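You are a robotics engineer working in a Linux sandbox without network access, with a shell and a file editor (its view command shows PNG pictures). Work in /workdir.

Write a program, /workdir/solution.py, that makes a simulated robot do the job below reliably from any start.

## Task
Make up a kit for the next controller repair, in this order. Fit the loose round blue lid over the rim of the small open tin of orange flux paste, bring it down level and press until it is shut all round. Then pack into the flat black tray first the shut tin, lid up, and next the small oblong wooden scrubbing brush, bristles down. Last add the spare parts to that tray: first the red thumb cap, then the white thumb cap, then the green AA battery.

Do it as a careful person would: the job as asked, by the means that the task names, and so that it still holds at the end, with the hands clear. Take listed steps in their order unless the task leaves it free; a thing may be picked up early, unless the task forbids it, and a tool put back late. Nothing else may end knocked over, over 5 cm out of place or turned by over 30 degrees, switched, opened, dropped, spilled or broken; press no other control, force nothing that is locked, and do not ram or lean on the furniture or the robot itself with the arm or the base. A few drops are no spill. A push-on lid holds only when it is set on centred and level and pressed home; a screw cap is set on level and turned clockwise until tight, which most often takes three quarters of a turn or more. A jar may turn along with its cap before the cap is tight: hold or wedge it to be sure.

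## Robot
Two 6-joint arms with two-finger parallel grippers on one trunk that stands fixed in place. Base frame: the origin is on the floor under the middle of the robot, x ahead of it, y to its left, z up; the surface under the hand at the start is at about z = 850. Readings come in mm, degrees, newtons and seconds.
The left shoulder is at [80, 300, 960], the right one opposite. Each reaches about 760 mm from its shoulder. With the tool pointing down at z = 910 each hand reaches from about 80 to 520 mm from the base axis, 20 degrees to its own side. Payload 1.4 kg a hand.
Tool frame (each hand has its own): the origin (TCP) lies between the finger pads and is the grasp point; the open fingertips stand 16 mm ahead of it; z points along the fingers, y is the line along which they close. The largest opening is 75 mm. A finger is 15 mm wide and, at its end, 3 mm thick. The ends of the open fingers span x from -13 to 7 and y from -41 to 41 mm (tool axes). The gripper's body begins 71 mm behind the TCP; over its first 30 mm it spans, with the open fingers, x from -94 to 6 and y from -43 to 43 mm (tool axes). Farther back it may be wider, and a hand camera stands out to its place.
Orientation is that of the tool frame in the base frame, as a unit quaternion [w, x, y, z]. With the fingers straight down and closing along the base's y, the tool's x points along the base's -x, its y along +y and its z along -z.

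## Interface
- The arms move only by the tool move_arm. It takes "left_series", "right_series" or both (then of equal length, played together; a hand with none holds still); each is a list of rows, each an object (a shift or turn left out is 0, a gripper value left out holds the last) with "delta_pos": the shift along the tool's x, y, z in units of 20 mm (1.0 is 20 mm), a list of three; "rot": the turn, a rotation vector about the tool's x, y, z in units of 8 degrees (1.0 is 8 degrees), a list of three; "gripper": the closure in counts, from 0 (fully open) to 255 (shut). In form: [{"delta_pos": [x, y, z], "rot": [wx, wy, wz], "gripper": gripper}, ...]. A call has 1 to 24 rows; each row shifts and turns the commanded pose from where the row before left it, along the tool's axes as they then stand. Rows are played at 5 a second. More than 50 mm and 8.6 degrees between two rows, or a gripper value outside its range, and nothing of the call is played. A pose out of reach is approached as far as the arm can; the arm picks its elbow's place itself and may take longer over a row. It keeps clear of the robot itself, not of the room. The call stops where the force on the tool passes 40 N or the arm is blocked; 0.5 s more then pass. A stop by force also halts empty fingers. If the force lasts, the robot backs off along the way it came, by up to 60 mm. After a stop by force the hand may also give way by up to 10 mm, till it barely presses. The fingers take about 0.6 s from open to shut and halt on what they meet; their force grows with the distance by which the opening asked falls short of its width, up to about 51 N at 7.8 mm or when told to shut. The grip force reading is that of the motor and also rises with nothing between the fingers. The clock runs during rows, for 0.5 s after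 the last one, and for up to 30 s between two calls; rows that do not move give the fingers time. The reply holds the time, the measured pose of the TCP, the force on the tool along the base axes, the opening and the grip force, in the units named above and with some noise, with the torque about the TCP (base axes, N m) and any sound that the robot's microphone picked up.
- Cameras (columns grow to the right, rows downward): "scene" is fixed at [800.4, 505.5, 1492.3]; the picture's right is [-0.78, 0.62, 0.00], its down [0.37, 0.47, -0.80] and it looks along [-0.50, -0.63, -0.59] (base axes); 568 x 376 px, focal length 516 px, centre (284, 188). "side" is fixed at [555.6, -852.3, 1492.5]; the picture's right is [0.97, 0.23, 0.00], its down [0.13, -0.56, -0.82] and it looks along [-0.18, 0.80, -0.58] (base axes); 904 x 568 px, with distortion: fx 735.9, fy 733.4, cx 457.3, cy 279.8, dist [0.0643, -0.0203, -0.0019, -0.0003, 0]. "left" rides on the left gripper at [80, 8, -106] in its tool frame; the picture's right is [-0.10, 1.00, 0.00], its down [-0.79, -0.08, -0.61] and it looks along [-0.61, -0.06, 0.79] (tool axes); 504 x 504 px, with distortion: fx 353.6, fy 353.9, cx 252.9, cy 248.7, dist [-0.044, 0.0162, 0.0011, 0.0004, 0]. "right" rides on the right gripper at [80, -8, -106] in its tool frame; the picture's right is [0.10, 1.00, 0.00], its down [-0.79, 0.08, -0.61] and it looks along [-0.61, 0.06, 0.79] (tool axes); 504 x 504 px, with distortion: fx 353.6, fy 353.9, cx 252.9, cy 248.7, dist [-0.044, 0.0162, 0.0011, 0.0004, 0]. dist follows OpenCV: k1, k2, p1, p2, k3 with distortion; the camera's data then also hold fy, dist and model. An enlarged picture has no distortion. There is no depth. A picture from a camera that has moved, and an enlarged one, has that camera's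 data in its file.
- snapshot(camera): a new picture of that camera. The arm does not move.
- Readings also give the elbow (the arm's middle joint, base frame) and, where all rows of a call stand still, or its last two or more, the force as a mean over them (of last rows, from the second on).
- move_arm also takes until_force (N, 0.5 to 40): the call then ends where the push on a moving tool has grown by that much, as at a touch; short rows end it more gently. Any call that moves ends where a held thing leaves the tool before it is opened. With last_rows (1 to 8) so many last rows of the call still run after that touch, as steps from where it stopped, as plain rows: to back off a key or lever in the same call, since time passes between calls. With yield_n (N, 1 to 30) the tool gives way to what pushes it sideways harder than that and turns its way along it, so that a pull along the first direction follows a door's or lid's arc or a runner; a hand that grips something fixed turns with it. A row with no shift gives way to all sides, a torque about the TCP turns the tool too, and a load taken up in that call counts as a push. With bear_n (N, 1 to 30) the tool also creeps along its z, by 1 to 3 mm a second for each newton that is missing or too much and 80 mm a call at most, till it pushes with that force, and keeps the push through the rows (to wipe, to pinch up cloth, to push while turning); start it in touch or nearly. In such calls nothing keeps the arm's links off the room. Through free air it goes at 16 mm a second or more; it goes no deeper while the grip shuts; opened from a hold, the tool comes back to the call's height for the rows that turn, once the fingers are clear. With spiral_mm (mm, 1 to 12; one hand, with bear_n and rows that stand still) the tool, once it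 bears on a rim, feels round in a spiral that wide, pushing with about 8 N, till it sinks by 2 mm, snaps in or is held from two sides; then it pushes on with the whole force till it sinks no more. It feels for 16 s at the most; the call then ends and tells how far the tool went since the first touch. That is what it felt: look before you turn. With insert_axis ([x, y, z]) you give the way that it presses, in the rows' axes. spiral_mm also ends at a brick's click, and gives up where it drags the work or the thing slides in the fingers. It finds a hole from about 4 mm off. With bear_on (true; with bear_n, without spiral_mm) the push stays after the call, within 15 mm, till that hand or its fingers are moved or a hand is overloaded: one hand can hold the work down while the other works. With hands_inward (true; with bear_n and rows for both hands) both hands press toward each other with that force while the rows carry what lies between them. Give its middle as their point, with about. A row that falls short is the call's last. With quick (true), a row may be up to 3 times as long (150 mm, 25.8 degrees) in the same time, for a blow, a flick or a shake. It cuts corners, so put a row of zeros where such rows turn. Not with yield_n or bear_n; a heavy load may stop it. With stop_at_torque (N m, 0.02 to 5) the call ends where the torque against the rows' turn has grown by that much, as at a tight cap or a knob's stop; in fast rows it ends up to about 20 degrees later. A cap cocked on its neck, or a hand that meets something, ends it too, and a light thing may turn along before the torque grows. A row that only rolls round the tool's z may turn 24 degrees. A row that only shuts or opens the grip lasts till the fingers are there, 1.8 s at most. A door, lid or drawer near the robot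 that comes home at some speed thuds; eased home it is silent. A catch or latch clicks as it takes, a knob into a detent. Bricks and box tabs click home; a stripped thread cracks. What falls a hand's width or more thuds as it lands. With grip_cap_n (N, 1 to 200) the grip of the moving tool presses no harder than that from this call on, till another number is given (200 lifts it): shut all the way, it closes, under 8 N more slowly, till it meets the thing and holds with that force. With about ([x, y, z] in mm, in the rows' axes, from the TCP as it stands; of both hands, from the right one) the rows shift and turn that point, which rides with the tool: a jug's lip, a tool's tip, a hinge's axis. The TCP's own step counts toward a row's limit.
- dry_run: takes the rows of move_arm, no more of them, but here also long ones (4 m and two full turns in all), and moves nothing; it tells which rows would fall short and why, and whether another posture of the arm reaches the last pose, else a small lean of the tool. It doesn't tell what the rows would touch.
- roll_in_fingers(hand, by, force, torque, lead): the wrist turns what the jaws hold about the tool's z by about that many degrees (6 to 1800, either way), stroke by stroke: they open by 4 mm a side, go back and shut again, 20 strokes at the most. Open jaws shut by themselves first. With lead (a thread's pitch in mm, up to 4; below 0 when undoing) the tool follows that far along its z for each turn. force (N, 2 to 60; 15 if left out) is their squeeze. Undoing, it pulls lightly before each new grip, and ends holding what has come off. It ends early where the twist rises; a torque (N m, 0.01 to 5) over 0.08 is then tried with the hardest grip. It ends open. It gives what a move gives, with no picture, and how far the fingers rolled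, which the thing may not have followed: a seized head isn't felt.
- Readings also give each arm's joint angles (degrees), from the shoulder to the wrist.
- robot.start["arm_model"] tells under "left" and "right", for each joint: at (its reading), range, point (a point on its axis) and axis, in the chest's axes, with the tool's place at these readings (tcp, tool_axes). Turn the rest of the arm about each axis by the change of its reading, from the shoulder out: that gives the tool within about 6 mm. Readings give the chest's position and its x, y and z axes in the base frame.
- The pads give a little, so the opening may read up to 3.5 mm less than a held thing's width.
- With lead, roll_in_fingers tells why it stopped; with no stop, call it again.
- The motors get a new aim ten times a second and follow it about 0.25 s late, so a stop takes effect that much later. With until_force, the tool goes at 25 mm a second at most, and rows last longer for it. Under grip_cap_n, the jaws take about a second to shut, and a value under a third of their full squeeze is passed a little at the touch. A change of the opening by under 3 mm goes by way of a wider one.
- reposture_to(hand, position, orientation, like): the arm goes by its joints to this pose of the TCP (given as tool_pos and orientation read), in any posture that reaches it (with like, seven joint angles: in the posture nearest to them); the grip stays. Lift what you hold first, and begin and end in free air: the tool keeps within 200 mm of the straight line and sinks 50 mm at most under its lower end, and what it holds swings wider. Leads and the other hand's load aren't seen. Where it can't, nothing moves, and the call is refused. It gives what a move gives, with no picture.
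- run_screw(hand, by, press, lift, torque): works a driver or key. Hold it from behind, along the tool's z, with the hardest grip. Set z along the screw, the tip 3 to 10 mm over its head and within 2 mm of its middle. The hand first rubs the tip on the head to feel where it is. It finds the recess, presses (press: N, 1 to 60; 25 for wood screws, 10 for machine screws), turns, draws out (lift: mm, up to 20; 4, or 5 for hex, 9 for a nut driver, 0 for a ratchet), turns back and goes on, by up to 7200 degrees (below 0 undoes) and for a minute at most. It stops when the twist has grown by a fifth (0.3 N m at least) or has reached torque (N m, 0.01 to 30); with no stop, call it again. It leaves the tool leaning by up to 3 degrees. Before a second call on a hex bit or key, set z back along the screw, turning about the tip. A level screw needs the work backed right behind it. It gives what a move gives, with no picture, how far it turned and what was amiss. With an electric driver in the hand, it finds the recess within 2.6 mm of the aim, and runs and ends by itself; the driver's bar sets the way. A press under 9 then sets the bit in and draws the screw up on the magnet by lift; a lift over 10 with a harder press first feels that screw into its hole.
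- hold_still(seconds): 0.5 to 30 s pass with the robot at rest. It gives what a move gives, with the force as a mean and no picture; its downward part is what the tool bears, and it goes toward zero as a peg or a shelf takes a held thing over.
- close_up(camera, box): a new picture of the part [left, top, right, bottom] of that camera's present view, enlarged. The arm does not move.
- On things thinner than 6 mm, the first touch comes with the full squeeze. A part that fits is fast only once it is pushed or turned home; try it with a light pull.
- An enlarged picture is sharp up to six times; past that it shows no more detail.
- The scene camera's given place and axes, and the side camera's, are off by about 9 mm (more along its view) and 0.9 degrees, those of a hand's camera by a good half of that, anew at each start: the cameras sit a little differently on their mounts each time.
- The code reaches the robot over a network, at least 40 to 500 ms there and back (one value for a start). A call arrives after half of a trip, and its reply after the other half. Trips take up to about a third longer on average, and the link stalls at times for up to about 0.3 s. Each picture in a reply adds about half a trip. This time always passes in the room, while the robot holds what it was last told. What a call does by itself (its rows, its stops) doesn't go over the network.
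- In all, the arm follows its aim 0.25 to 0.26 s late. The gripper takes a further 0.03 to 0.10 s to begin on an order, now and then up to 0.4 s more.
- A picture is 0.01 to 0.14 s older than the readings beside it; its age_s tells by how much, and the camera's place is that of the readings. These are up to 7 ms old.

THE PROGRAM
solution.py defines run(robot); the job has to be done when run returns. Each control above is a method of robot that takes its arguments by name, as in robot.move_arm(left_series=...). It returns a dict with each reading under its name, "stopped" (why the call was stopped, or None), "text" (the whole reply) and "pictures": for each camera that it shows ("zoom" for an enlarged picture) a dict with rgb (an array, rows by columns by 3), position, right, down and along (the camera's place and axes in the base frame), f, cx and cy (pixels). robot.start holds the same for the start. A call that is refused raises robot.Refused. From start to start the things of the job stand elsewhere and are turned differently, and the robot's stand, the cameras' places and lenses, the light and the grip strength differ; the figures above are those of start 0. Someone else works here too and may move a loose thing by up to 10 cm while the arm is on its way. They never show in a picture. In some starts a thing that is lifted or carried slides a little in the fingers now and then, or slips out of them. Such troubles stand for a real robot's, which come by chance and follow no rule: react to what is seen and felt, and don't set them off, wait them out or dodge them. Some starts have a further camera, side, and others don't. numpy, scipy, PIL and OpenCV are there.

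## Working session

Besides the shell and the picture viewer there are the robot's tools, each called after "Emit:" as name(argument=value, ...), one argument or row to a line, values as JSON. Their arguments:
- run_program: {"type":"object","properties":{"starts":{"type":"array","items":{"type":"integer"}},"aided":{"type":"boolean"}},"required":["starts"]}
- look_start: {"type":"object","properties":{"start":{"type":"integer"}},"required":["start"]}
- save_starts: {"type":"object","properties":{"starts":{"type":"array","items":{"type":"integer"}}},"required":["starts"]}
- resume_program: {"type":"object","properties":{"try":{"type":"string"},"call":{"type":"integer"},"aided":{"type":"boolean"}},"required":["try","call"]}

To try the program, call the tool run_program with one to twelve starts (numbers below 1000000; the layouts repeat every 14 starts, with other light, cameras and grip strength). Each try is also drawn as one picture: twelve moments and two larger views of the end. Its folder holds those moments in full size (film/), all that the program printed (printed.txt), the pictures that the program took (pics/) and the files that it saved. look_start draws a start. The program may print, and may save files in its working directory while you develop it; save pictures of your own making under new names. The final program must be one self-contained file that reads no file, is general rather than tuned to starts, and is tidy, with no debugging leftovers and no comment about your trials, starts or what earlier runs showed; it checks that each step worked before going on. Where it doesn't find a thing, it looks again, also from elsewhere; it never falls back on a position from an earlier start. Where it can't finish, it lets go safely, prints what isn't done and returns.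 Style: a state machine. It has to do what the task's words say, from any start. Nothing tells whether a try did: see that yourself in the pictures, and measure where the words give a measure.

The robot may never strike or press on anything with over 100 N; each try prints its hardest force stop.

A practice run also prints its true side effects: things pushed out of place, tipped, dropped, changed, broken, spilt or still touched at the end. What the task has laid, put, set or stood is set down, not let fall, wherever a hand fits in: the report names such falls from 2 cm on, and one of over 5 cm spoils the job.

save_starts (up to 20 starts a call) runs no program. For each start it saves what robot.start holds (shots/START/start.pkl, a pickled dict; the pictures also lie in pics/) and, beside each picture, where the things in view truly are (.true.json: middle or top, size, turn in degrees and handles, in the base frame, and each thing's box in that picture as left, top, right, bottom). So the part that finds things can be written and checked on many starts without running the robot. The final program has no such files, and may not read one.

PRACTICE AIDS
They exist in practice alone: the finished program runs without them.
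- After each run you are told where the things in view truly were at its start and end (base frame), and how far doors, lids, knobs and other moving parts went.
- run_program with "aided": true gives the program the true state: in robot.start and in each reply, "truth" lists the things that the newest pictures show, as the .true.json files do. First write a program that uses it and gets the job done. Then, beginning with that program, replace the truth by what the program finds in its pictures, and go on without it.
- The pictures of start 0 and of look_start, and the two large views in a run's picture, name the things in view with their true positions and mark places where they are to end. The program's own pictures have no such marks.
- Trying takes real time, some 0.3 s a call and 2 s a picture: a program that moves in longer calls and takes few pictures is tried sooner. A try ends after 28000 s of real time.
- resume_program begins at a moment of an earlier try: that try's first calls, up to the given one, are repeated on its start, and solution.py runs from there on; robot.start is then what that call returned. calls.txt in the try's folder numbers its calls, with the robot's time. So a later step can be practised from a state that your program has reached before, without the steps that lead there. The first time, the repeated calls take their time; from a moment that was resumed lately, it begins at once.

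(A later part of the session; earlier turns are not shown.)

```bash
cd /workdir; cat src/c_vision.py
```

```text
# ---------------------------------------------------------------------------- seeing

HEIGHT_LEEWAY = 12.0   # a thing that a hand camera sees may lie on another


def sample(image, pixels, outside=0.0):
    pixels = np.clip(pixels, -1e4, 1e4).astype(np.float32)
    values = cv2.remap(image, pixels.reshape(len(pixels), -1, 2), None, cv2.INTER_LINEAR,
                       borderValue=[outside] * 4)
    return values.reshape(pixels.shape[:-1] + image.shape[2:])


class View:
    """A picture, the pose of its camera, and the mask of what the fingers hide in it."""

    def __init__(self, picture, pose):
        self.rgb = picture["rgb"].astype(np.float32)
        self.pose = pose
        self.focal = np.array([picture["f"], picture.get("fy", picture["f"])])
        self.centre = np.array([picture["cx"], picture["cy"]]) - 0.5
        self.distortion = picture.get("dist")
        self.extent = np.array(self.rgb.shape[1::-1])
        self.hidden = np.ones(self.rgb.shape[:2], np.float32)
        self.hidden[3:-3, 3:-3] = 0

    def project(self, points):
        local = (points - self.pose[:3, 3]) @ self.pose[:3, :3]
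        flat = local[..., :2] / np.maximum(local[..., 2:], 1.0)
        if self.distortion is not None:
            k1, k2, p1, p2, k3 = self.distortion
            x, y = np.moveaxis(np.clip(flat, -1, 1), -1, 0)
            r = x * x + y * y
            flat = flat * (1 + r * (k1 + r * (k2 + r * k3)))[..., None] + np.stack(
                [2 * p1 * x * y + p2 * (r + 2 * x * x), 2 * p2 * x * y + p1 * (r + 2 * y * y)], -1)
        return flat * self.focal + self.centre

    def cast(self, pixel, height):
        """Roughly where the ray through a pixel comes down to a height."""
        ray = self.pose[:3, :3] @ np.r_[(pixel - self.centre) / self.focal, 1]
        return self.pose[:3, 3] + ray * (height - self.pose[2, 3]) / min(ray[2], -1e-3)

    def scale(self, point):
        """Pixels per mm at a point."""
        return self.focal[0] / max((point - self.pose[:3, 3]) @ self.pose[:3, 2], 20.0)

    def looks_down_on(self, pose):
        return apart(pose, self.pose) < 3 * self.pose[2, 3]

    def hide(self, points, margin):
        """Mark what lies behind a convex body as not to be seen."""
        hull = cv2.convexHull(np.clip(self.project(points), -2e4, 2e4).round().astype(np.int32))
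        cv2.fillConvexPoly(self.hidden, hull, 1.0)
        cv2.polylines(self.hidden, [hull], True, 1.0, 1 + int(2 * margin * min(map(self.scale, points))))

    def shows(self, pixels):
        return sample(self.hidden, pixels, 1.0) < 0.01

    def channel(self, weights):
        return cv2.GaussianBlur(self.rgb @ np.float32(weights), (0, 0), 0.7)

    def box_round(self, points, margin):
        pixels = self.project(points)
        margin = margin * self.scale(points.mean(0))
        box = np.clip([pixels.min(0) - margin, pixels.max(0) + margin], 0, self.extent).astype(int)
        return box.ravel().tolist() if (box[1] - box[0]).min() >= 12 else None


@dataclass
class Sighting:
    pose: np.ndarray
    spread: np.ndarray    # covariance of the pose
    misfit: float         # under 1 where the match is good


def fit_pose(view, pose, points, normals, targets, prior, leeway, noise):
    """One robust step that brings model points onto target pixels along the given normals."""
    world = carry(pose, points)
    pixels = view.project(world)
    moves = [*np.eye(3), *(np.cross(np.radians(axis), world - pose[:3, 3]) for axis in np.eye(3))]
    slopes = np.stack([((view.project(world + 0.1 * move) - pixels) * normals).sum(1) * 10 for move in moves], 1)
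    gaps = ((targets - pixels) * normals).sum(1)
    stiffness, pull = np.diag(np.asarray(leeway, float) ** -2), twist_between(pose, prior)
    step = np.zeros(6)
    for _ in range(5):
        left = gaps - slopes @ step
        width = max(noise, 1.5 * np.median(abs(left)))
        weighted = slopes.T * (12 / len(gaps) / noise ** 2 / (1 + (left / width) ** 2) ** 2)
        spread = inv(weighted @ slopes + stiffness)
        step = spread @ (weighted @ gaps + stiffness @ pull)
    return nudge(pose, step), spread, gaps - slopes @ step


def find_edges(image, pixels, normals, reach, ridge=0.0):
    """The sharpest outward drop (or bright line) along each normal, and its strength."""
    lag = max(2, round(2 * ridge))
    steps = np.arange(-round(2 * reach) - lag, round(2 * reach) + lag + 1) / 2
    probes = pixels[:, None] + normals[:, None] * steps[:, None]
    sideways = (normals[:, ::-1] * [-1.5, 1.5])[:, None]
    profile = sum(sample(image, probes + side * sideways) for side in (-1, 0, 1)) / 3
    inner, middle, outer = profile[:, :-2 * lag], profile[:, lag:-lag], profile[:, 2 * lag:]
    response = middle - np.maximum(inner, outer) if ridge else inner - outer
    best = np.clip(response.argmax(1), 1, response.shape[1] - 2)
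    before, peak, after = (response[np.arange(len(best)), best + k] for k in (-1, 0, 1))
    fraction = np.clip(0.5 * (before - after) / np.minimum(before - 2 * peak + after, -1e-6), -1, 1)
    return pixels + normals * (steps[lag + best] + fraction / 2)[:, None], peak


def outline(thing, view, pose, count=72):
    """Model points along the thing's silhouette, with their outward normals in the picture."""
    hulls = []
    for part in thing.parts:
        pixels = view.project(carry(pose, part)).astype(np.float32)
        order = cv2.convexHull(pixels, returnPoints=False)[:, 0]
        order = np.r_[order, order[0]]
        hulls.append((part[order], pixels[order]))
    points, normals = [], []
    for corners, pixels in hulls:
        sides = np.diff(pixels, axis=0)
        run = np.r_[0, np.cumsum(norm(sides, axis=1) + 1e-4)]
        stops = (np.arange(count) + 0.5) * run[-1] / count
        along = np.stack([np.interp(stops, run, column) for column in corners.T], 1)
        free = [all(cv2.pointPolygonTest(other, tuple(pixel), True) < -0.02 * run[-1]
                    for _, other in hulls if other is not pixels)
                for pixel in view.project(carry(pose, along))]
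        points.append(along[free])
        normals.append((unit(sides[np.searchsorted(run, stops) - 1])[:, ::-1] * [1, -1])[free])
    return np.vstack(points), np.vstack(normals)


def trace(thing, view, guess, leeway):
    """Refine a pose on the thing's edges. The misfit grows with the share of them not found."""
    image, scale, pose = view.channel(thing.edge), view.scale(guess[:3, 3]), guess
    for reach in (3.5, 2.5, 1.5, 0.8, 0.5):
        points, normals = outline(thing, view, pose)
        pixels = view.project(carry(pose, points))
        targets, strength = find_edges(image, pixels, normals, max(2.0, reach * scale), 0.9 * scale * thing.ridge)
        shown = view.shows(pixels) & view.shows(targets)
        found = shown & (strength > 4)
        if found.sum() < max(12, 0.25 * len(points)):
            return None
        pose, spread, left = fit_pose(view, pose, points[found], normals[found], targets[found],
                                      guess, leeway, max(0.6, 0.15 * reach * scale))
    matched = (abs(left) < max(1.0, 0.012 * thing.size[0] * scale)).sum()
    return Sighting(pose, spread, (1 - matched / shown.sum()) / 0.35)


def blobs_of(thing, view, foot):
    """Patches of about the thing's size and colour: their place, hull and how well they fill it."""
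    points = thing.points
    middle = points[:, 2].mean()
    scale = max(view.scale(view.cast(view.extent * [0.5, row], foot + middle)) for row in (0.3, 0.5))
    width, operation = (thing.seam, cv2.MORPH_CLOSE) if thing.seam else (1.6, cv2.MORPH_OPEN)
    kernel = cv2.getStructuringElement(cv2.MORPH_ELLIPSE, (min(int(width * scale), 60) | 1,) * 2)
    for weights, thresholds in thing.blobs:
        image = view.channel(weights)
        for threshold in thresholds:
            mask = np.uint8(image > threshold)
            cleaned = cv2.morphologyEx(mask, operation, kernel)
            for contour in cv2.findContours(cleaned, cv2.RETR_LIST, cv2.CHAIN_APPROX_SIMPLE)[0]:
                area = -cv2.contourArea(contour, True)
                if area < 10:
                    continue
                hull = cv2.convexHull(contour)[:, 0]
                place = view.cast((hull.min(0) + hull.max(0)) / 2, foot + middle) - middle * UP
                if (place[:2] < WORK_AREA[0]).any() or (place[:2] > WORK_AREA[1]).any():
                    continue
                expected = cv2.contourArea(cv2.convexHull(view.project(points + place).astype(np.float32)))
                if not 0.25 * expected < area < 2.2 * expected:
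                    continue
                inside = cv2.drawContours(np.zeros_like(mask), [contour], 0, 1, -1) & mask
                r, g, b = np.median(view.rgb[inside > 0], axis=0) + 4
                tint = np.log(r / g), np.log(b / g), max(r, g, b) - 4
                if all(low <= value <= high for value, (low, high) in zip(tint, thing.colour)):
                    yield place, hull.astype(float), area / cv2.contourArea(hull)


def match_hull(thing, view, place, hull, fill, leeway):
    """Fit the thing's convex outline to that of a patch."""
    points, directions = thing.points, toward(np.arange(0, 360, 15.0))
    targets = hull[(hull @ directions.T).argmax(0)] + 0.5 * directions
    shown = view.shows(targets)
    if shown.sum() < 9:
        return None
    yaw = 0.0
    if thing.oblong:
        def shape_gap(angle):
            reach = (view.project(carry(level_frame(*place, angle), points)) @ directions.T).max(0)
            gaps = reach - (targets * directions).sum(1)
            return norm(gaps[:12] + gaps[12:])
        yaw = min(range(0, 180, 10), key=shape_gap)
    pose = prior = level_frame(*place, yaw)
    noise = 0.4 + (0.02 if thing.edge else 0.04) * thing.size[0] * view.scale(place)
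    for _ in range(3):
        extremes = points[(view.project(carry(pose, points)) @ directions.T).argmax(0)]
        pose, spread, left = fit_pose(view, pose, extremes[shown], directions[shown], targets[shown],
                                      prior, [99, 99, leeway, 0.3, 0.3, 30 if thing.oblong else 0.1], noise)
    misfit = np.sqrt(np.mean(left ** 2)) / noise / 2 + (1 - fill) + (1 - shown.mean()) / 2
    return Sighting(pose, spread, misfit)


def candidates(thing, view, foot=0.0, leeway=4.0):
    """Places in the picture where the thing may stand, the likeliest first."""
    matches = (match_hull(thing, view, *blob, leeway) for blob in blobs_of(thing, view, foot))
    distinct = []
    for match in sorted(filter(None, matches), key=lambda match: match.misfit):
        if match.misfit < 1.5 and all(apart(match.pose, other.pose) > 12 for other in distinct):
            distinct.append(match)
    return distinct


def measure(thing, view, guess, tilt=6.0):
    """The pose of a thing near a guess that may be tilted off by about so much, or None."""
    if thing.edge:
        found = [trace(thing, view, guess, [99, 99, HEIGHT_LEEWAY, tilt, tilt, 30 if thing.oblong else tilt])]
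    else:
        found = [match for match in candidates(thing, view, guess[2, 3], HEIGHT_LEEWAY)
                 if apart(match.pose, guess) < 25]
    return found[0] if found and found[0] and found[0].misfit < 1 else None


def middle_of_toppled(thing, view, guess):
    """The middle of a small thing that lies on its side or its head near a guess, or None."""
    middle = level_frame(0, 0, thing.size[2] / 2)
    turns = [[180, 0, 0], *(np.r_[102 * toward(yaw), 0] for yaw in range(0, 360, 30))]
    found = [measure(thing, view, nudge(guess @ middle, np.r_[0, 0, 0, turn]) @ inv(middle), 15.0) for turn in turns]
    best = min(filter(None, found), key=lambda sighting: sighting.misfit, default=None)
    return best and (best.pose @ middle)[:3, 3]


def find_tray(view, centre, span, yaws, step):
    """The best fit of four dark walls round a grey floor: its pose and the evidence for each wall."""
    logs = np.log(cv2.GaussianBlur(view.rgb, (0, 0), 0.6) + 6)
    image = np.dstack([logs.mean(2), logs[..., 0] - logs[..., 2], view.hidden])
    inner = int(span / step)
    outer = inner + int(TRAY_HALF.max() / step) + 1
    ticks = np.arange(-outer, outer + 1) * step
    cells = grid(ticks, ticks, [0]).reshape(len(ticks), len(ticks), 3).astype(np.float32)
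    best = (-np.inf, None, None)
    for yaw in yaws:
        origin = level_frame(*centre, 0, yaw)
        ground = carry(origin, cells)
        pixels = view.project(ground)
        walls = []
        for axis in (0, 1):
            slope = np.gradient(pixels, step, axis=axis)
            overhang = (ground - view.pose[:3, 3]) @ origin[:3, axis] * TRAY_HEIGHT / (view.pose[2, 3] - TRAY_HEIGHT)
            length = int(1.8 * TRAY_HALF[1 - axis] / step) | 1
            for side in (-1, 1):
                low, high = np.minimum(side * overhang, 0) - TRAY_WALL, np.maximum(side * overhang, 0)
                floor, wall, bench = (sample(image, pixels + slope * (side * offset)[..., None], 1.0)
                                      for offset in (low - 4, (low + high) / 2, high + 4))
                evidence = (np.clip((np.minimum(floor[..., 0], bench[..., 0] + 0.1) - wall[..., 0]) / 0.3, -0.5, 1)
                            + np.clip((bench[..., 1] - np.maximum(floor[..., 1], wall[..., 1])) / 0.12, -0.5, 1)) / 2
                evidence *= floor[..., 2] + bench[..., 2] < 0.01
                evidence = cv2.blur(evidence, (length, 1) if axis == 0 else (1, length))
                evidence = np.roll(evidence, -side * round(TRAY_HALF[axis] / step), axis)
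                walls.append(evidence[outer - inner:outer + inner + 1, outer - inner:outer + inner + 1])
        total = sum(walls)
        cell = np.unravel_index(total.argmax(), total.shape)
        if total[cell] > best[0]:
            shift = level_frame(*(np.array(cell) - inner) * step, 0)
            best = (total[cell], origin @ shift, np.array([wall[cell] for wall in walls]))
    return best[1:]
```

```bash
cd /workdir; cat src/d_arm.py
```

```text
# ---------------------------------------------------------------------------- the arms

HEADING, LEAN, ROLL = 3, 4, 5
FULL_OPENING = 75.0
VIEWING_HEIGHT = 130.0
TRAVEL_HEIGHT = 60.0   # of the empty hand
CARRY_HEIGHT = 43.0    # of the foot of a load
PINCH = np.array([0.0, 0.0, 10.5])
FINGER_OUTLINE = np.array([[6.3, 18.0, -37.1], [6.2, 7.56, -11.7], [6.1, 2.82, 15.4], [6.1, 0.0, 15.4],
                           [-4.7, 0.0, 15.3], [-17.9, 0.0, 1.0], [-35.2, 1.1, -19.0]])


class Setback(Exception):
    """A step did not work out and has to be taken up afresh."""


def tool_pose(stances):
    """Poses from stances: x, y and z of the point between the fingertips, heading, forward lean and roll."""
    stances = np.asarray(stances, float)
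    angles = stances[..., [HEADING, ROLL, LEAN]] * [1, 1, -1]
    axes = Rotation.from_euler("ZXY", angles, degrees=True).as_matrix() * [-1, 1, -1]
    return frame(stances[..., :3] - axes @ PINCH, axes)


def stance_of(poses):
    angles = Rotation.from_matrix(poses[..., :3, :3] * [-1, 1, -1]).as_euler("ZXY", degrees=True)
    return np.concatenate([poses[..., :3, :3] @ PINCH + poses[..., :3, 3], angles[..., [0, 2, 1]] * [1, -1, 1]], -1)


def tip_drop(lean):
    """How far the lowest corner of the fingertips lies under the point between them."""
    return toward(lean) @ [5.0, 6.1]


def both_fingers(points, opening):
    return np.array([(points + [0, opening / 2, 0]) * [1, side, 1] for side in (1, -1)])


def fit_mount(picture, mount):
    """The twist by which a hand camera sits off its stated mount, from the outline of the open fingers."""
    view = View(picture, np.eye(4))
    darkness = view.channel((-1, 0, 0))
    points, normals = [], []
    for sense, corners in zip((1, -1), carry(inv(mount), both_fingers(FINGER_OUTLINE, FULL_OPENING))):
        for start, end, count in zip(corners, corners[1:], (8, 8, 1, 3, 6, 6)):
            points.extend(np.linspace(start, end, count + 2)[1:-1])
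            normals.extend([unit(view.project(end) - view.project(start))[::-1] * [-sense, sense]] * count)
    points, normals = np.array(points), np.array(normals)
    shifts = grid(np.arange(-14, 14.1, 0.8), np.arange(-14, 14.1, 0.8), np.arange(-22, 23, 2))
    pixels = view.project(points + shifts[:, None])
    contrast = sample(darkness, pixels - 3 * normals) - sample(darkness, pixels + 3 * normals)
    pose = frame(shifts[np.clip(contrast, -20, 20).sum(1).argmax()])
    for reach in (6, 4, 3, 2):
        targets, _ = find_edges(darkness, view.project(carry(pose, points)), normals, reach)
        pose, _, left = fit_pose(view, pose, points, normals, targets, np.eye(4), [4, 4, 7, 0.35, 0.35, 0.35], 0.4)
    note('mount', twist_between(np.eye(4), inv(pose)), np.mean(abs(left) < 1))  #DEV
    return twist_between(np.eye(4), inv(pose)) if np.mean(abs(left) < 1) > 0.65 else None


class Linkage:
    """An arm's links: where its joints lie at a tool pose, and how much room they have left."""

    def __init__(self, model, chest):
        used = np.any(model["axis"], axis=1)
        base, shoulder, elbow, knuckle, hinge, flange = carry(chest, model["point"])[used]
        tool = chest @ frame(model["tcp"], np.transpose(model["tool_axes"]))
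        wrist = flange + tool[:3, 2] * ((hinge - flange) @ tool[:3, 2])
        self.base = np.r_[base[:2], shoulder[2]]
        self.offset, self.upper, self.fore, self.link = norm(
            np.diff([self.base, shoulder, elbow, knuckle, wrist], axis=0), axis=1)
        self.wrist = carry(inv(tool), wrist)
        limits, readings = np.array(model["range"])[used, 1], np.array(model["at"])[used]
        self.most_bend = angle_between(knuckle - elbow, wrist - knuckle) + limits[3] - readings[3]
        self.most_twist = limits[5]

    def joints(self, poses):
        """A point on each joint's axis, and the axes."""
        along = poses[..., :3, 2]
        wrist = poses[..., :3, :3] @ self.wrist + poses[..., :3, 3]
        outward = unit((wrist - self.base) * [1, 1, 0])
        across = np.cross(UP, outward)
        hinge = unit(np.cross(along, across))
        knuckle = wrist - self.link * np.cross(across, hinge)
        shoulder = self.base + self.offset * outward
        span = knuckle - shoulder
        stretch = norm(span, axis=-1, keepdims=True)
        ahead = (stretch ** 2 + self.upper ** 2 - self.fore ** 2) / (2 * stretch)
        rise = np.sqrt(np.maximum(self.upper ** 2 - ahead ** 2, 0))
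        elbow = shoulder + (span * ahead + np.cross(span, across) * rise) / stretch
        return (self.base, shoulder, elbow, knuckle, wrist, wrist), (UP, across, across, across, hinge, along)

    def slack(self, poses):
        """Roughly how many mm the poses lie inside the arm's reach."""
        (_, shoulder, elbow, knuckle, wrist, _), axes = self.joints(poses)
        return np.min([self.upper + self.fore - 4 - norm(knuckle - shoulder, axis=-1),
                       2 * (self.most_bend - 4 - angle_between(knuckle - elbow, wrist - knuckle)),
                       2 * (self.most_twist - 6 - angle_between(axes[4], -poses[..., :3, 0]))], axis=0)

    def slopes(self, pose, rider=None):
        """The twist of the tool, or of a frame that rides with it, per degree of each joint and per mm of shift."""
        point = (pose if rider is None else rider)[:3, 3]
        turns = [np.r_[np.cross(np.radians(axis), point - origin), axis] for origin, axis in zip(*self.joints(pose))]
        return np.c_[np.transpose(turns), np.eye(6, 3)]


class Calibration:
    """A Kalman filter over the errors in an arm's readings and the places of the things it has seen."""

    SPREAD = np.array([0.6, 0.7, 0.8, 1.6, 1.6, 3.0, 1.0, 1.0, 2.0])
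    DRIFT = np.array([0.03, 0.05, 0.05, 0.1, 0.1, 0.1, 0.4, 0.4, 0.4])

    def __init__(self):
        self.slots = {}
        self.state = np.zeros(9)
        self.spread = np.diag(self.SPREAD ** 2)

    @property
    def errors(self):
        return self.state[:9]

    def forget(self, thing):
        self.slots.pop(thing, None)

    def update(self, thing, sighting, foot, slopes):
        """Take in a sighting of a thing that stands level at a height. Gives its pose, or None if it does not."""
        self.spread[:9, :9] += np.diag(self.DRIFT ** 2)
        is_new = thing not in self.slots
        if is_new:
            self.slots[thing] = len(self.state) + np.arange(2)
            self.state = np.r_[self.state, sighting.pose[:2, 3]]
            self.spread = block_diag(self.spread, 1e4 * np.eye(2))
        slot, yaw = self.slots[thing], yaw_of(sighting.pose)
        model = np.zeros((5, len(self.state)))
        model[:, :9], model[:2, slot] = slopes[:5], -np.eye(2)
        gap = twist_between(sighting.pose, level_frame(*self.state[slot], foot, yaw))[:5]
        weight = inv(model @ self.spread @ model.T + sighting.spread[:5, :5] + 0.3 * np.eye(5))
        note('  calib', thing.name, 'new' if is_new else '', gap, 'chi', gap @ weight @ gap, 'mis', sighting.misfit)  #DEV
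        if gap @ weight @ gap > 30:
            self.forget(thing)
            return None if is_new else self.update(thing, sighting, foot, slopes)
        gain = self.spread @ model.T @ weight
        self.state += gain @ gap
        self.spread -= gain @ model @ self.spread
        return level_frame(*self.state[slot], foot, yaw + slopes[5] @ gain[:9] @ gap)


class Arm:
    """One arm with its gripper and camera. Its poses are corrected for the errors found so far."""

    START_HEIGHT = 36.0
    FRICTION_LAG = np.array([0.12, 0.6, 0.4, 0.22, 0.22, 0.25])   # by so much each joint trails its command
    STIFFNESS = np.array([80.0, 80.0, 80.0, 10.0, 10.0, 10.0])    # in N m per radian

    def __init__(self, robot, side):
        start = robot.start
        self.robot, self.side = robot, side
        self.origin = UP * ((start["left_tool_pos"][2] + start["right_tool_pos"][2]) / 2 - self.START_HEIGHT)
        chest = frame(start["chest position"] - self.origin, np.transpose(start["chest axes"]))
        self.linkage = Linkage(start["arm_model"][side], chest)
        self.base = self.linkage.base[:2]
        self.calibration = Calibration()
        self.lag = np.zeros(6)
        self.read(start)
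        self.stated_mount = inv(self.reading) @ self.camera_pose(start["pictures"][side])
        self.mount_fits = []
        self.load = self.hold = None
        aside = 38 * np.sign(self.base[1])
        self.rest = tool_pose([*self.base + 300 * toward(aside), 100, aside, 10, 0])

    def read(self, reply):
        turn = Rotation.from_quat(np.roll(reply[f"{self.side}_orientation"], -1))
        self.reading = frame(reply[f"{self.side}_tool_pos"] - self.origin, turn.as_matrix())
        self.opening = reply[f"{self.side}_grip_width"]

    def camera_pose(self, picture):
        axes = Rotation.from_matrix(np.transpose([picture["right"], picture["down"], picture["along"]]))
        return frame(picture["position"] - self.origin, axes.as_matrix())

    def error_at(self, pose):
        return self.linkage.slopes(pose) @ self.calibration.errors

    @property
    def pose(self):
        return nudge(self.reading, self.error_at(self.reading))

    @property
    def load_pose(self):
        return self.pose @ inv(self.hold)

    @property
    def mount(self):
        return self.stated_mount @ nudge(np.eye(4), np.median(self.mount_fits or [np.zeros(6)], axis=0))

    def play(self, rows, **options):
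        """Play rows, and give the text of the replies."""
        text = ""
        for first in range(0, len(rows), 24):
            reply = self.robot.move_arm(**{f"{self.side}_series": rows[first:first + 24]}, **options)
            self.read(reply)
            if reply["stopped"]:
                self.lag = np.zeros(6)
                raise Setback(f"the {self.side} arm was stopped: {reply['stopped']}")
            text += reply["text"]
        return text

    def follow(self, commands):
        steps = (twist_between(np.eye(4), inv(start) @ end) for start, end in zip(commands, commands[1:]))
        return self.play([{"delta_pos": (step[:3] / 20).tolist(), "rot": (step[3:] / 8).tolist()} for step in steps])

    def take_up_lag(self, start, end, gain):
        """Update by how much each joint trails its command, and give the command that ends at a pose."""
        slopes = self.linkage.slopes(end)[:, :6]
        turns = np.linalg.lstsq(slopes, twist_between(start, end), rcond=1e-3)[0]
        self.lag = np.clip(self.lag + gain * turns, -self.FRICTION_LAG, self.FRICTION_LAG)
        return nudge(end, slopes @ self.lag)

    def move(self, goal, pace=30.0):
        """Go straight to a pose, by so many mm a row."""
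        start, end = stance_of(self.pose), stance_of(goal)
        count = int(max(norm((end - start)[:3]) / pace, norm((end - start)[3:]) / 5.5)) + 1
        aims = [nudge(pose, -self.error_at(pose)) for pose in tool_pose(np.linspace(start, end, count + 1))]
        self.follow([self.take_up_lag(last, aim, 5.0) for last, aim in zip(aims[:1] + aims, aims)])
        self.take_up_lag(self.pose, goal, 1.0)
        note('  move', self.side, end, 'off', stance_of(self.pose) - end, 'F', _LOG[-1][2][self.side + '_contact_force'], 'w', self.opening)  #DEV

    def settle(self, goal, tolerance, tries=3, pace=8.0):
        """Go to a pose, and make up for what the soft joints fall short by."""
        for _ in range(tries):
            gap = stance_of(goal) - stance_of(self.pose)
            if max(norm(gap[:3]), norm(gap[3:]) / 1.5) < tolerance:
                break
            self.move(goal, pace)

    def clear_of_things(self, pose):
        """The pose, raised as far as the hand and its load need to pass over the things on the bench."""
        lack = CARRY_HEIGHT - (pose @ inv(self.hold))[2, 3] if self.load else TRAVEL_HEIGHT - stance_of(pose)[2]
        return shifted(pose, z=max(lack, 0))

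    def lift(self):
        self.settle(self.clear_of_things(self.pose), 3.5, 2, pace=12.0)

    def travel(self, goal):
        """Go to a pose by a way that leads over the things on the bench."""
        if apart(self.pose, goal) > 15 or norm(twist_between(self.pose, goal)[3:]) > 15:
            self.lift()
            self.move(self.clear_of_things(goal), 20.0 if self.load else 35.0)
        self.settle(goal, 4.0, 2, pace=15.0)

    def grip(self, opening, force=30):
        counts = int(np.clip(round(255 * (1 - opening / FULL_OPENING)), 0, 255))
        self.play([{"gripper": counts}, {}], grip_cap_n=force)
        note('  grip', opening, force, '->', self.opening, stance_of(self.pose))  #DEV

    def press(self, force):
        """Bear straight down on the load by bending each soft joint, and ease off. Tell whether it snapped."""
        levers = np.degrees(self.linkage.slopes(self.pose, self.load_pose)[2, :6]) / 1000
        bends = np.degrees(-force * levers / self.STIFFNESS)
        ramp = [self.reading]
        for _ in range(9):
            ramp.append(nudge(ramp[-1], self.linkage.slopes(ramp[-1])[:, :6] @ bends / 9))
        text = self.follow(ramp + ramp[-1:] * 5 + ramp[::-1])
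        self.take_up_lag(self.reading, ramp[0], 1.0)
        note('  press', force, stance_of(self.pose), 'snap' in text, tru('lid', 'tin'))  #DEV
        return "snap" in text

    def view_of(self, picture):
        pose = self.pose
        view = View(picture, pose @ self.mount)
        roots = [[6, 45, -72], [6, 0, -72], [-60, 0, -72]]
        for finger in both_fingers(np.vstack([FINGER_OUTLINE, roots]), self.opening):
            view.hide(carry(pose, finger), 0.5)
        return view

    def take(self, picture):
        self.reading = self.camera_pose(picture) @ inv(self.stated_mount)
        return self.view_of(picture)

    def snapshot(self):
        picture = self.robot.snapshot(camera=self.side)["pictures"][self.side]
        if len(self.mount_fits) < 5 and self.opening > FULL_OPENING - 1:
            fit = fit_mount(picture, self.stated_mount)
            if fit is not None:
                self.mount_fits.append(fit)
        return self.take(picture)

    def close_up(self, thing, pose):
        """An enlarged picture round a thing at a pose, or None if the camera does not face it."""
        box = self.view_of(self.robot.start["pictures"][self.side]).box_round(carry(pose, thing.points), 12)
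        return box and self.take(self.robot.close_up(camera=self.side, box=box)["pictures"]["zoom"])

    def past_load(self, view):
        if view and self.load:
            view.hide(carry(self.load_pose, self.load.points), 1.0)
        return view

    def has_load(self):
        return self.load is not None and self.opening > 0.5 * self.load.grip_width

    def check_load(self):
        """Make sure that the load is still held, and see how it now lies in the fingers."""
        if not self.has_load():
            raise Setback(f"the {self.load.name} is not in the fingers")
        view = self.load.edge and self.close_up(self.load, self.load_pose)
        sighting = view and measure(self.load, view, self.load_pose, 10.0)
        note('  load', sighting and (twist_between(self.load_pose, sighting.pose), sighting.misfit, place_of(sighting.pose), round(tilt_of(sighting.pose), 1)), tru(self.load.name))  #DEV
        if sighting:
            self.hold = inv(sighting.pose) @ self.pose
```

```bash
cd /workdir; cat src/e_plan.py src/f_bench.py
```

```text
# ---------------------------------------------------------------------------- planning

LEANS = np.arange(10, 56, 5.0)
FINGER_POINTS = np.array([[6, 3, 15.4], [-5, 3, 15.3], [6, 4.5, 6], [-11, 3, 8], [6, 6, -3], [-18, 3, 1],
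                          [6, 7.5, -12], [-27, 4, -9], [6, 12, -24], [6, 18, -37], [6, 24, -50]])
BODY_POINTS = np.vstack([grid([6], [-43, 0, 43], [-71]), grid([91], [-20, 20], [-101]), grid([103], [-20, 20], [-117])])


def footprint(thing, pose):
    """An obstacle: the ends of a line on the bench, the radius round it, and its height."""
    half = toward(yaw_of(pose)) * (thing.size[0] - thing.size[1]) / 2
    return pose[:2, 3] - half, pose[:2, 3] + half, thing.size[1] / 2, pose[2, 3] + thing.size[2]


def tray_corners(tray):
    return carry(tray, np.c_[[[1, 1], [-1, 1], [-1, -1], [1, -1]] * (TRAY_HALF - TRAY_WALL / 2), np.zeros(4)])[:, :2]


def tray_walls(tray):
    corners = tray_corners(tray)
    return [(corners[k - 1], corners[k], TRAY_WALL / 2, TRAY_HEIGHT) for k in range(4)]


def clearance(points, obstacles):
    """For each set of points, the least distance to any obstacle."""
    least = np.full(len(points), 999.0)
    for start, end, radius, height in obstacles:
        offsets, line = points[..., :2] - start, end - start
        along = np.clip(offsets @ line / max(line @ line, 1e-6), 0, 1)
        beside = norm(offsets - along[..., None] * line, axis=-1) - radius
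        least = np.minimum(least, np.maximum(beside, 2 * (points[..., 2] - height)).min(1))
    return least


def room_round(thing, poses, obstacles):
    spine = grid(np.unique(np.linspace(-0.5, 0.5, 7) * (thing.size[0] - thing.size[1])), [0], [-99])
    return clearance(carry(poses, spine), obstacles) - thing.size[1] / 2


def approach_opening(thing):
    return min(FULL_OPENING, thing.size[1] * 1.6 + 12)


def release_opening(thing):
    return min(FULL_OPENING, thing.size[1] + 14)


def shortfall(values, wanted):
    return np.maximum(wanted - values, 0) ** 2


def crowding(hands, opening, obstacles):
    """The cost of hand poses for coming close to other things."""
    fingers = carry(hands, np.vstack(both_fingers(FINGER_POINTS, opening)))
    room = np.minimum(clearance(fingers, obstacles), clearance(carry(hands, BODY_POINTS), obstacles) - 10)
    return shortfall(room, 12) / 8 + 3 * shortfall(room, 3)


def effort(arm, hands, opening, obstacles):
    """How awkward hand poses are: near the end of the reach, twisted, close to the bench or crowded."""
    slack = np.minimum(arm.linkage.slack(hands), arm.linkage.slack(shifted(hands, z=CARRY_HEIGHT)) + 6)
    stances = stance_of(hands)
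    twist = wrap(stances[:, HEADING] - bearing(stances[:, :2] - arm.base))
    tips = carry(hands, np.vstack(both_fingers(FINGER_POINTS[:2], opening)))
    return (shortfall(slack, 25) / 100 + shortfall(slack, 3) + (twist / 40) ** 2 + (stances[:, ROLL] / 10) ** 2
            + shortfall(carry(hands, BODY_POINTS)[..., 2].min(1), 20) / 6 + shortfall(tips[..., 2].min(1), 0)
            + crowding(hands, opening, obstacles))


def possible_holds(thing):
    """Holds on a thing, the lean of each, and how much less secure each is than the best."""
    if thing.oblong:
        shifts = np.linspace(-1, 1, 7) * (thing.size[0] / 2 - 20)
        shift, skew, end, lean = grid(shifts, np.arange(-30, 31, 5), [0, 180], LEANS).T
    else:
        shift, skew, end, lean = grid([0], [0], np.arange(0, 360, 5), LEANS).T
    holds = tool_pose(np.c_[shift, 0 * shift, thing.grip_height + tip_drop(lean), end + skew, lean, 0 * lean])
    return holds, lean, (shift / 8) ** 2 + (skew / 6) ** 2 + ((lean - 20) / 14) ** 2 + shortfall(-lean, -40) / 25


@dataclass
class Grasp:
    arm: Arm
    hold: np.ndarray
    cost: float = 0.0


def plan_grasps(arms, thing, pose, obstacles):
    """For each arm and lean the best way to take a thing, unless it is much worse than another."""
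    holds, leans, risks = possible_holds(thing)
    grasps = []
    for arm in arms:
        turns_first = norm((stance_of(pose @ holds) - stance_of(arm.pose))[:, 3:], axis=1) > 4
        costs = risks + effort(arm, pose @ holds, approach_opening(thing), obstacles) + 1.5 * turns_first
        choices = (np.where(leans == lean, costs, np.inf).argmin() for lean in LEANS)
        grasps += [Grasp(arm, holds[choice], costs[choice]) for choice in choices]
    return [grasp for grasp in grasps if grasp.cost < min(other.cost for other in grasps) + 40]


class Slots:
    """The ways to put a thing in the tray: for each a grasp, a pose and a cost."""

    def __init__(self, thing, grasps, tray, obstacles):
        self.thing = thing
        inside = TRAY_HALF - TRAY_WALL - thing.size[1] / 2 - 7
        x, y, turn = grid(*(np.linspace(-half, half, 15) for half in inside), np.arange(-75, 76, 15)).T
        spots = carry(tray, np.c_[x, y, 0 * x])[:, :2]
        poses, costs = [], []
        for grasp in grasps:
            yaws = bearing(spots - grasp.arm.base) + turn - stance_of(grasp.hold)[HEADING]
            poses.append(level_frame(*spots.T, TRAY_FLOOR, yaws))
            costs.append(grasp.cost + self.tightness(poses[-1], obstacles)
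                         + effort(grasp.arm, poses[-1] @ grasp.hold, release_opening(thing), obstacles))
        which, where = np.nonzero(np.array(costs) < np.min(costs) + 12)
        self.grasps = [grasps[index] for index in which]
        self.poses, self.costs = np.array(poses)[which, where], np.array(costs)[which, where]
        self.hands = self.poses @ np.array([grasp.hold for grasp in self.grasps])
        self.regions = (np.round(x / 30) + 100 * np.round(y / 30))[where]

    def tightness(self, poses, obstacles):
        room = room_round(self.thing, poses, obstacles)
        return shortfall(room, 14) / 6 + 10 * shortfall(room, 4)

    def best_beside(self, obstacles):
        """The cheapest way, as index and cost, for each region of the tray when more things lie in it."""
        costs = (self.costs + self.tightness(self.poses, obstacles)
                 + crowding(self.hands, release_opening(self.thing), obstacles))
        order = costs.argsort()
        return [(index, costs[index]) for index in order[np.unique(self.regions[order], return_index=True)[1]]]


def plan_packing(queue):
    """The grasp and the pose in the tray for the first of a queue of Slots that leave room for the others."""
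    beam = [(0.0, [])]
    for slots in queue:
        grown = []
        for total, picks in beam:
            laid = [footprint(earlier.thing, earlier.poses[pick]) for earlier, pick in zip(queue, picks)]
            grown += [(total + cost, picks + [pick]) for pick, cost in slots.best_beside(laid)]
        beam = sorted(grown)[:30]
    note('plan', beam[0][0], [(q.grasps[i].arm.side, round(stance_of(q.grasps[i].hold)[LEAN]), round(q.costs[i])) for q, i in zip(queue, beam[0][1])], stance_of(queue[0].grasps[beam[0][1][0]].hold))  #DEV
    pick = beam[0][1][0]
    return queue[0].grasps[pick], queue[0].poses[pick]


def plan_seat(arm, hold, tin, obstacles):
    """The best pose on the tin for the lid held in a given way, and its cost."""
    seats = level_frame(*tin[:2, 3], LID_SEAT, np.arange(0, 360, 5))
    costs = effort(arm, seats @ hold, FULL_OPENING, obstacles)
    return seats[costs.argmin()], costs.min()


def plan_hooking(arm, seat, obstacles):
    """Poses that fit the lid: tilted, its low edge goes down beside the rim, draws the tin in, and levels out."""
    steps = ((6, 12, 22), (6, 12, 15), (-6, 12, 15), (-12, 0, 14.5), (-12.5, 0, 13))   # offset, tilt, low edge

    def lid_poses(side):
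        low = np.r_[toward(bearing(seat[:2, 3] - arm.base) + side), 0]
        return np.array([nudge(on_floor(seat, edge + LID_BORE * np.sin(np.radians(tilt))),
                               np.r_[offset * low, tilt * np.cross(UP, low)]) for offset, tilt, edge in steps])

    def cost(poses):
        return (effort(arm, poses @ arm.hold, FULL_OPENING, obstacles).mean()
                + shortfall(room_round(LID, poses[-1:], obstacles), 25).sum() / 20)

    return min(lid_poses(90), lid_poses(-90), key=cost)


def viewing_pose(arm, point):
    """A pose from which the hand camera looks steeply down on a point, clear of the fingers."""
    heading = bearing(point - arm.base)
    lean, short = grid(np.arange(15, 36, 5), np.arange(20, 300, 10)).T
    back = VIEWING_HEIGHT * np.tan(np.radians(lean)) + short
    poses = tool_pose(np.c_[point - back[:, None] * toward(heading),
                            np.tile([VIEWING_HEIGHT, heading], (len(lean), 1)), lean, 0 * lean])
    return poses[(shortfall(arm.linkage.slack(poses), 15) + short + 3 * lean).argmin()]


# ---------------------------------------------------------------------------- keeping track of the bench


class Bench:
    """Where the tray and the things were last seen, and the ways of looking for them."""

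    def __init__(self, robot):
        self.robot = robot
        self.arms = [Arm(robot, side) for side in ("left", "right")]
        self.poses = {}
        self.askew = set()   # things that do not stand level on the bench or the tray's floor
        self.tray = None

    def obstacles(self, *but):
        things = [footprint(thing, pose) for thing, pose in self.poses.items() if thing not in but]
        return things + tray_walls(self.tray)

    def floor_under(self, pose):
        return TRAY_FLOOR * (abs((inv(self.tray) @ pose)[:2, 3]) < TRAY_HALF).all()

    def is_packed(self, thing):
        spread = abs(carry(inv(self.tray) @ self.poses[thing], thing.points)[:, :2])
        return thing not in self.askew and (spread < TRAY_HALF + 6).all()

    def expect(self, thing, pose):
        """Note that a thing has been handled and should now be near a pose."""
        self.poses[thing] = on_floor(pose, self.floor_under(pose))
        for arm in self.arms:
            arm.calibration.forget(thing)

    def record(self, thing, pose):
        """Note a thing's pose; of those that look alike, take the one turned least from the last."""
        turn = yaw_of(self.poses.get(thing, pose)) - yaw_of(pose)
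        self.poses[thing] = pose @ level_frame(0, 0, 0, turn - thing.oblong * wrap(turn, 180))

    def park(self, but=None):
        for arm in self.arms:
            if arm is not but and apart(arm.pose, arm.rest) > 30:
                arm.travel(arm.rest)

    def arms_for(self, point):
        """The arms, that one first which is better placed to look at a point."""
        return sorted(self.arms, key=lambda arm: norm(point - arm.base) + norm(point - arm.pose[:2, 3]) / 4)

    def face(self, arm, point):
        self.park(but=arm)
        arm.travel(viewing_pose(arm, point))

    def fixed_views(self):
        self.park()
        names = [name for name in ("side", "scene") if name in self.robot.start["pictures"]]
        pictures = [self.robot.snapshot(camera=name)["pictures"][name] for name in names]
        return [View(picture, self.arms[0].camera_pose(picture)) for picture in pictures]

    def survey(self, things):
        """Get rough places of things from the fixed cameras, and tell whether a hand camera finds the tray."""
        views = self.fixed_views()
        for thing in things:
            found = [match for view in views for match in candidates(thing, view)]
            if found and thing not in self.poses:
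                self.poses[thing] = on_floor(min(found, key=lambda match: match.misfit).pose)
        trays = [find_tray(view, WORK_AREA.mean(0), 280, range(0, 180, 3), 3.0) for view in views]
        guesses = [pose for pose, _ in sorted(trays, key=lambda tray: -tray[1].sum())]
        note('overview', {t.name: place_of(p) for t, p in self.poses.items()}, [(place_of(t[0]), t[1]) for t in trays])  #DEV
        if self.tray is None:
            self.tray = guesses[0]
        for point in chain((guess[:2, 3] for guess in guesses), SWEEP):
            arm = self.arms_for(point)[0]
            self.face(arm, point)
            if self.see_tray(arm, point):
                return True
        return False

    def see_tray(self, arm, point):
        """Look for the tray round a point with a hand camera. What lies in it moves along."""
        view = arm.past_load(arm.snapshot())
        rough, _ = find_tray(view, point, 130, range(0, 180, 3), 2.5)
        fits = [find_tray(view, guess[:2, 3], span, yaw_of(guess) + np.arange(-4, 5), 1.5)
                for guess, span in ((self.tray, 18), (rough, 6))]
        pose, walls = fits[int(fits[1][1].sum() > fits[0][1].sum() + 0.3)]
        note('  tray', place_of(pose), walls, 'wide', place_of(fits[1][0]), fits[1][1], tru('tray'))  #DEV
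        if min(walls[:2].max(), walls[2:].max()) < 0.2 or walls.sum() < 1:
            return False
        change = pose @ level_frame(0, 0, 0, 90 * round((yaw_of(self.tray) - yaw_of(pose)) / 90)) @ inv(self.tray)
        self.poses.update({thing: change @ old for thing, old in self.poses.items() if self.floor_under(old)})
        self.tray = pose
        self.see_neighbours(view, arm.load)
        return True

    def see_neighbours(self, view, *but):
        """Refresh the places of the other things that a hand picture shows clearly."""
        for thing, old in self.poses.items():
            matches = [] if thing in but else candidates(thing, view, self.floor_under(old))
            near = [match.pose for match in matches
                    if match.misfit < 0.4 and apart(match.pose, old) < 130 and view.looks_down_on(match.pose)]
            if near:
                self.record(thing, on_floor(near[0], self.floor_under(near[0])))

    def examine(self, arm, thing, guess):
        """Measure a thing in a close-up round a guess at its pose, and tell whether it is there."""
        view = arm.past_load(arm.close_up(thing, guess))
        sighting = view and measure(thing, view, guess)
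        if sighting:
            slopes = arm.linkage.slopes(arm.pose, sighting.pose)
            level = arm.calibration.update(thing, sighting, self.floor_under(sighting.pose), slopes)
            pose, askew = (sighting.pose, True) if level is None else (level, False)
        elif view and thing.parts is CAP_PARTS and (middle := middle_of_toppled(thing, view, guess)) is not None:
            pose, askew = level_frame(*middle - 14 * UP), middle[2] > 24
            note('  TOPPLED', middle)  #DEV
        else:
            note('  examine failed', thing.name, place_of(guess), tru(thing.name))  #DEV
            return False
        self.record(thing, pose)
        self.askew = self.askew | {thing} if askew else self.askew - {thing}
        note('seen', thing.name, place_of(self.poses[thing]), 'ASKEW' * int(askew), tru(thing.name))  #DEV
        return True

    def see(self, arm, thing):
        """Look for a thing with a hand camera from where it is."""
        view = arm.past_load(arm.snapshot())
        guesses = [match.pose for match in candidates(thing, view, 0, HEIGHT_LEEWAY) if view.looks_down_on(match.pose)]
        if not any(self.examine(arm, thing, guess) for guess in guesses[:2]):
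            note('NOT SEEN', thing.name, tru(thing.name))  #DEV
            return False
        view.pose = arm.pose @ arm.mount
        self.see_neighbours(view, thing, arm.load)
        return True

    def outlooks(self, thing):
        """Arms and points to look at: where the thing was, where the fixed cameras suggest, and all over."""
        if thing in self.poses:
            point = self.poses[thing][:2, 3]
            yield from ((arm, point) for arm in self.arms_for(point) if norm(point - arm.base) < 750)
        found = [match for view in self.fixed_views() for match in candidates(thing, view)[:2]]
        for point in chain((match.pose[:2, 3] for match in sorted(found, key=lambda match: match.misfit)), SWEEP):
            yield self.arms_for(point)[0], point

    def find(self, thing):
        """Look for a thing until a hand camera has measured it."""
        for arm, point in self.outlooks(thing):
            self.face(arm, point)
            if self.see(arm, thing):
                return
        raise Setback(f"the {thing.name} was not found")
```

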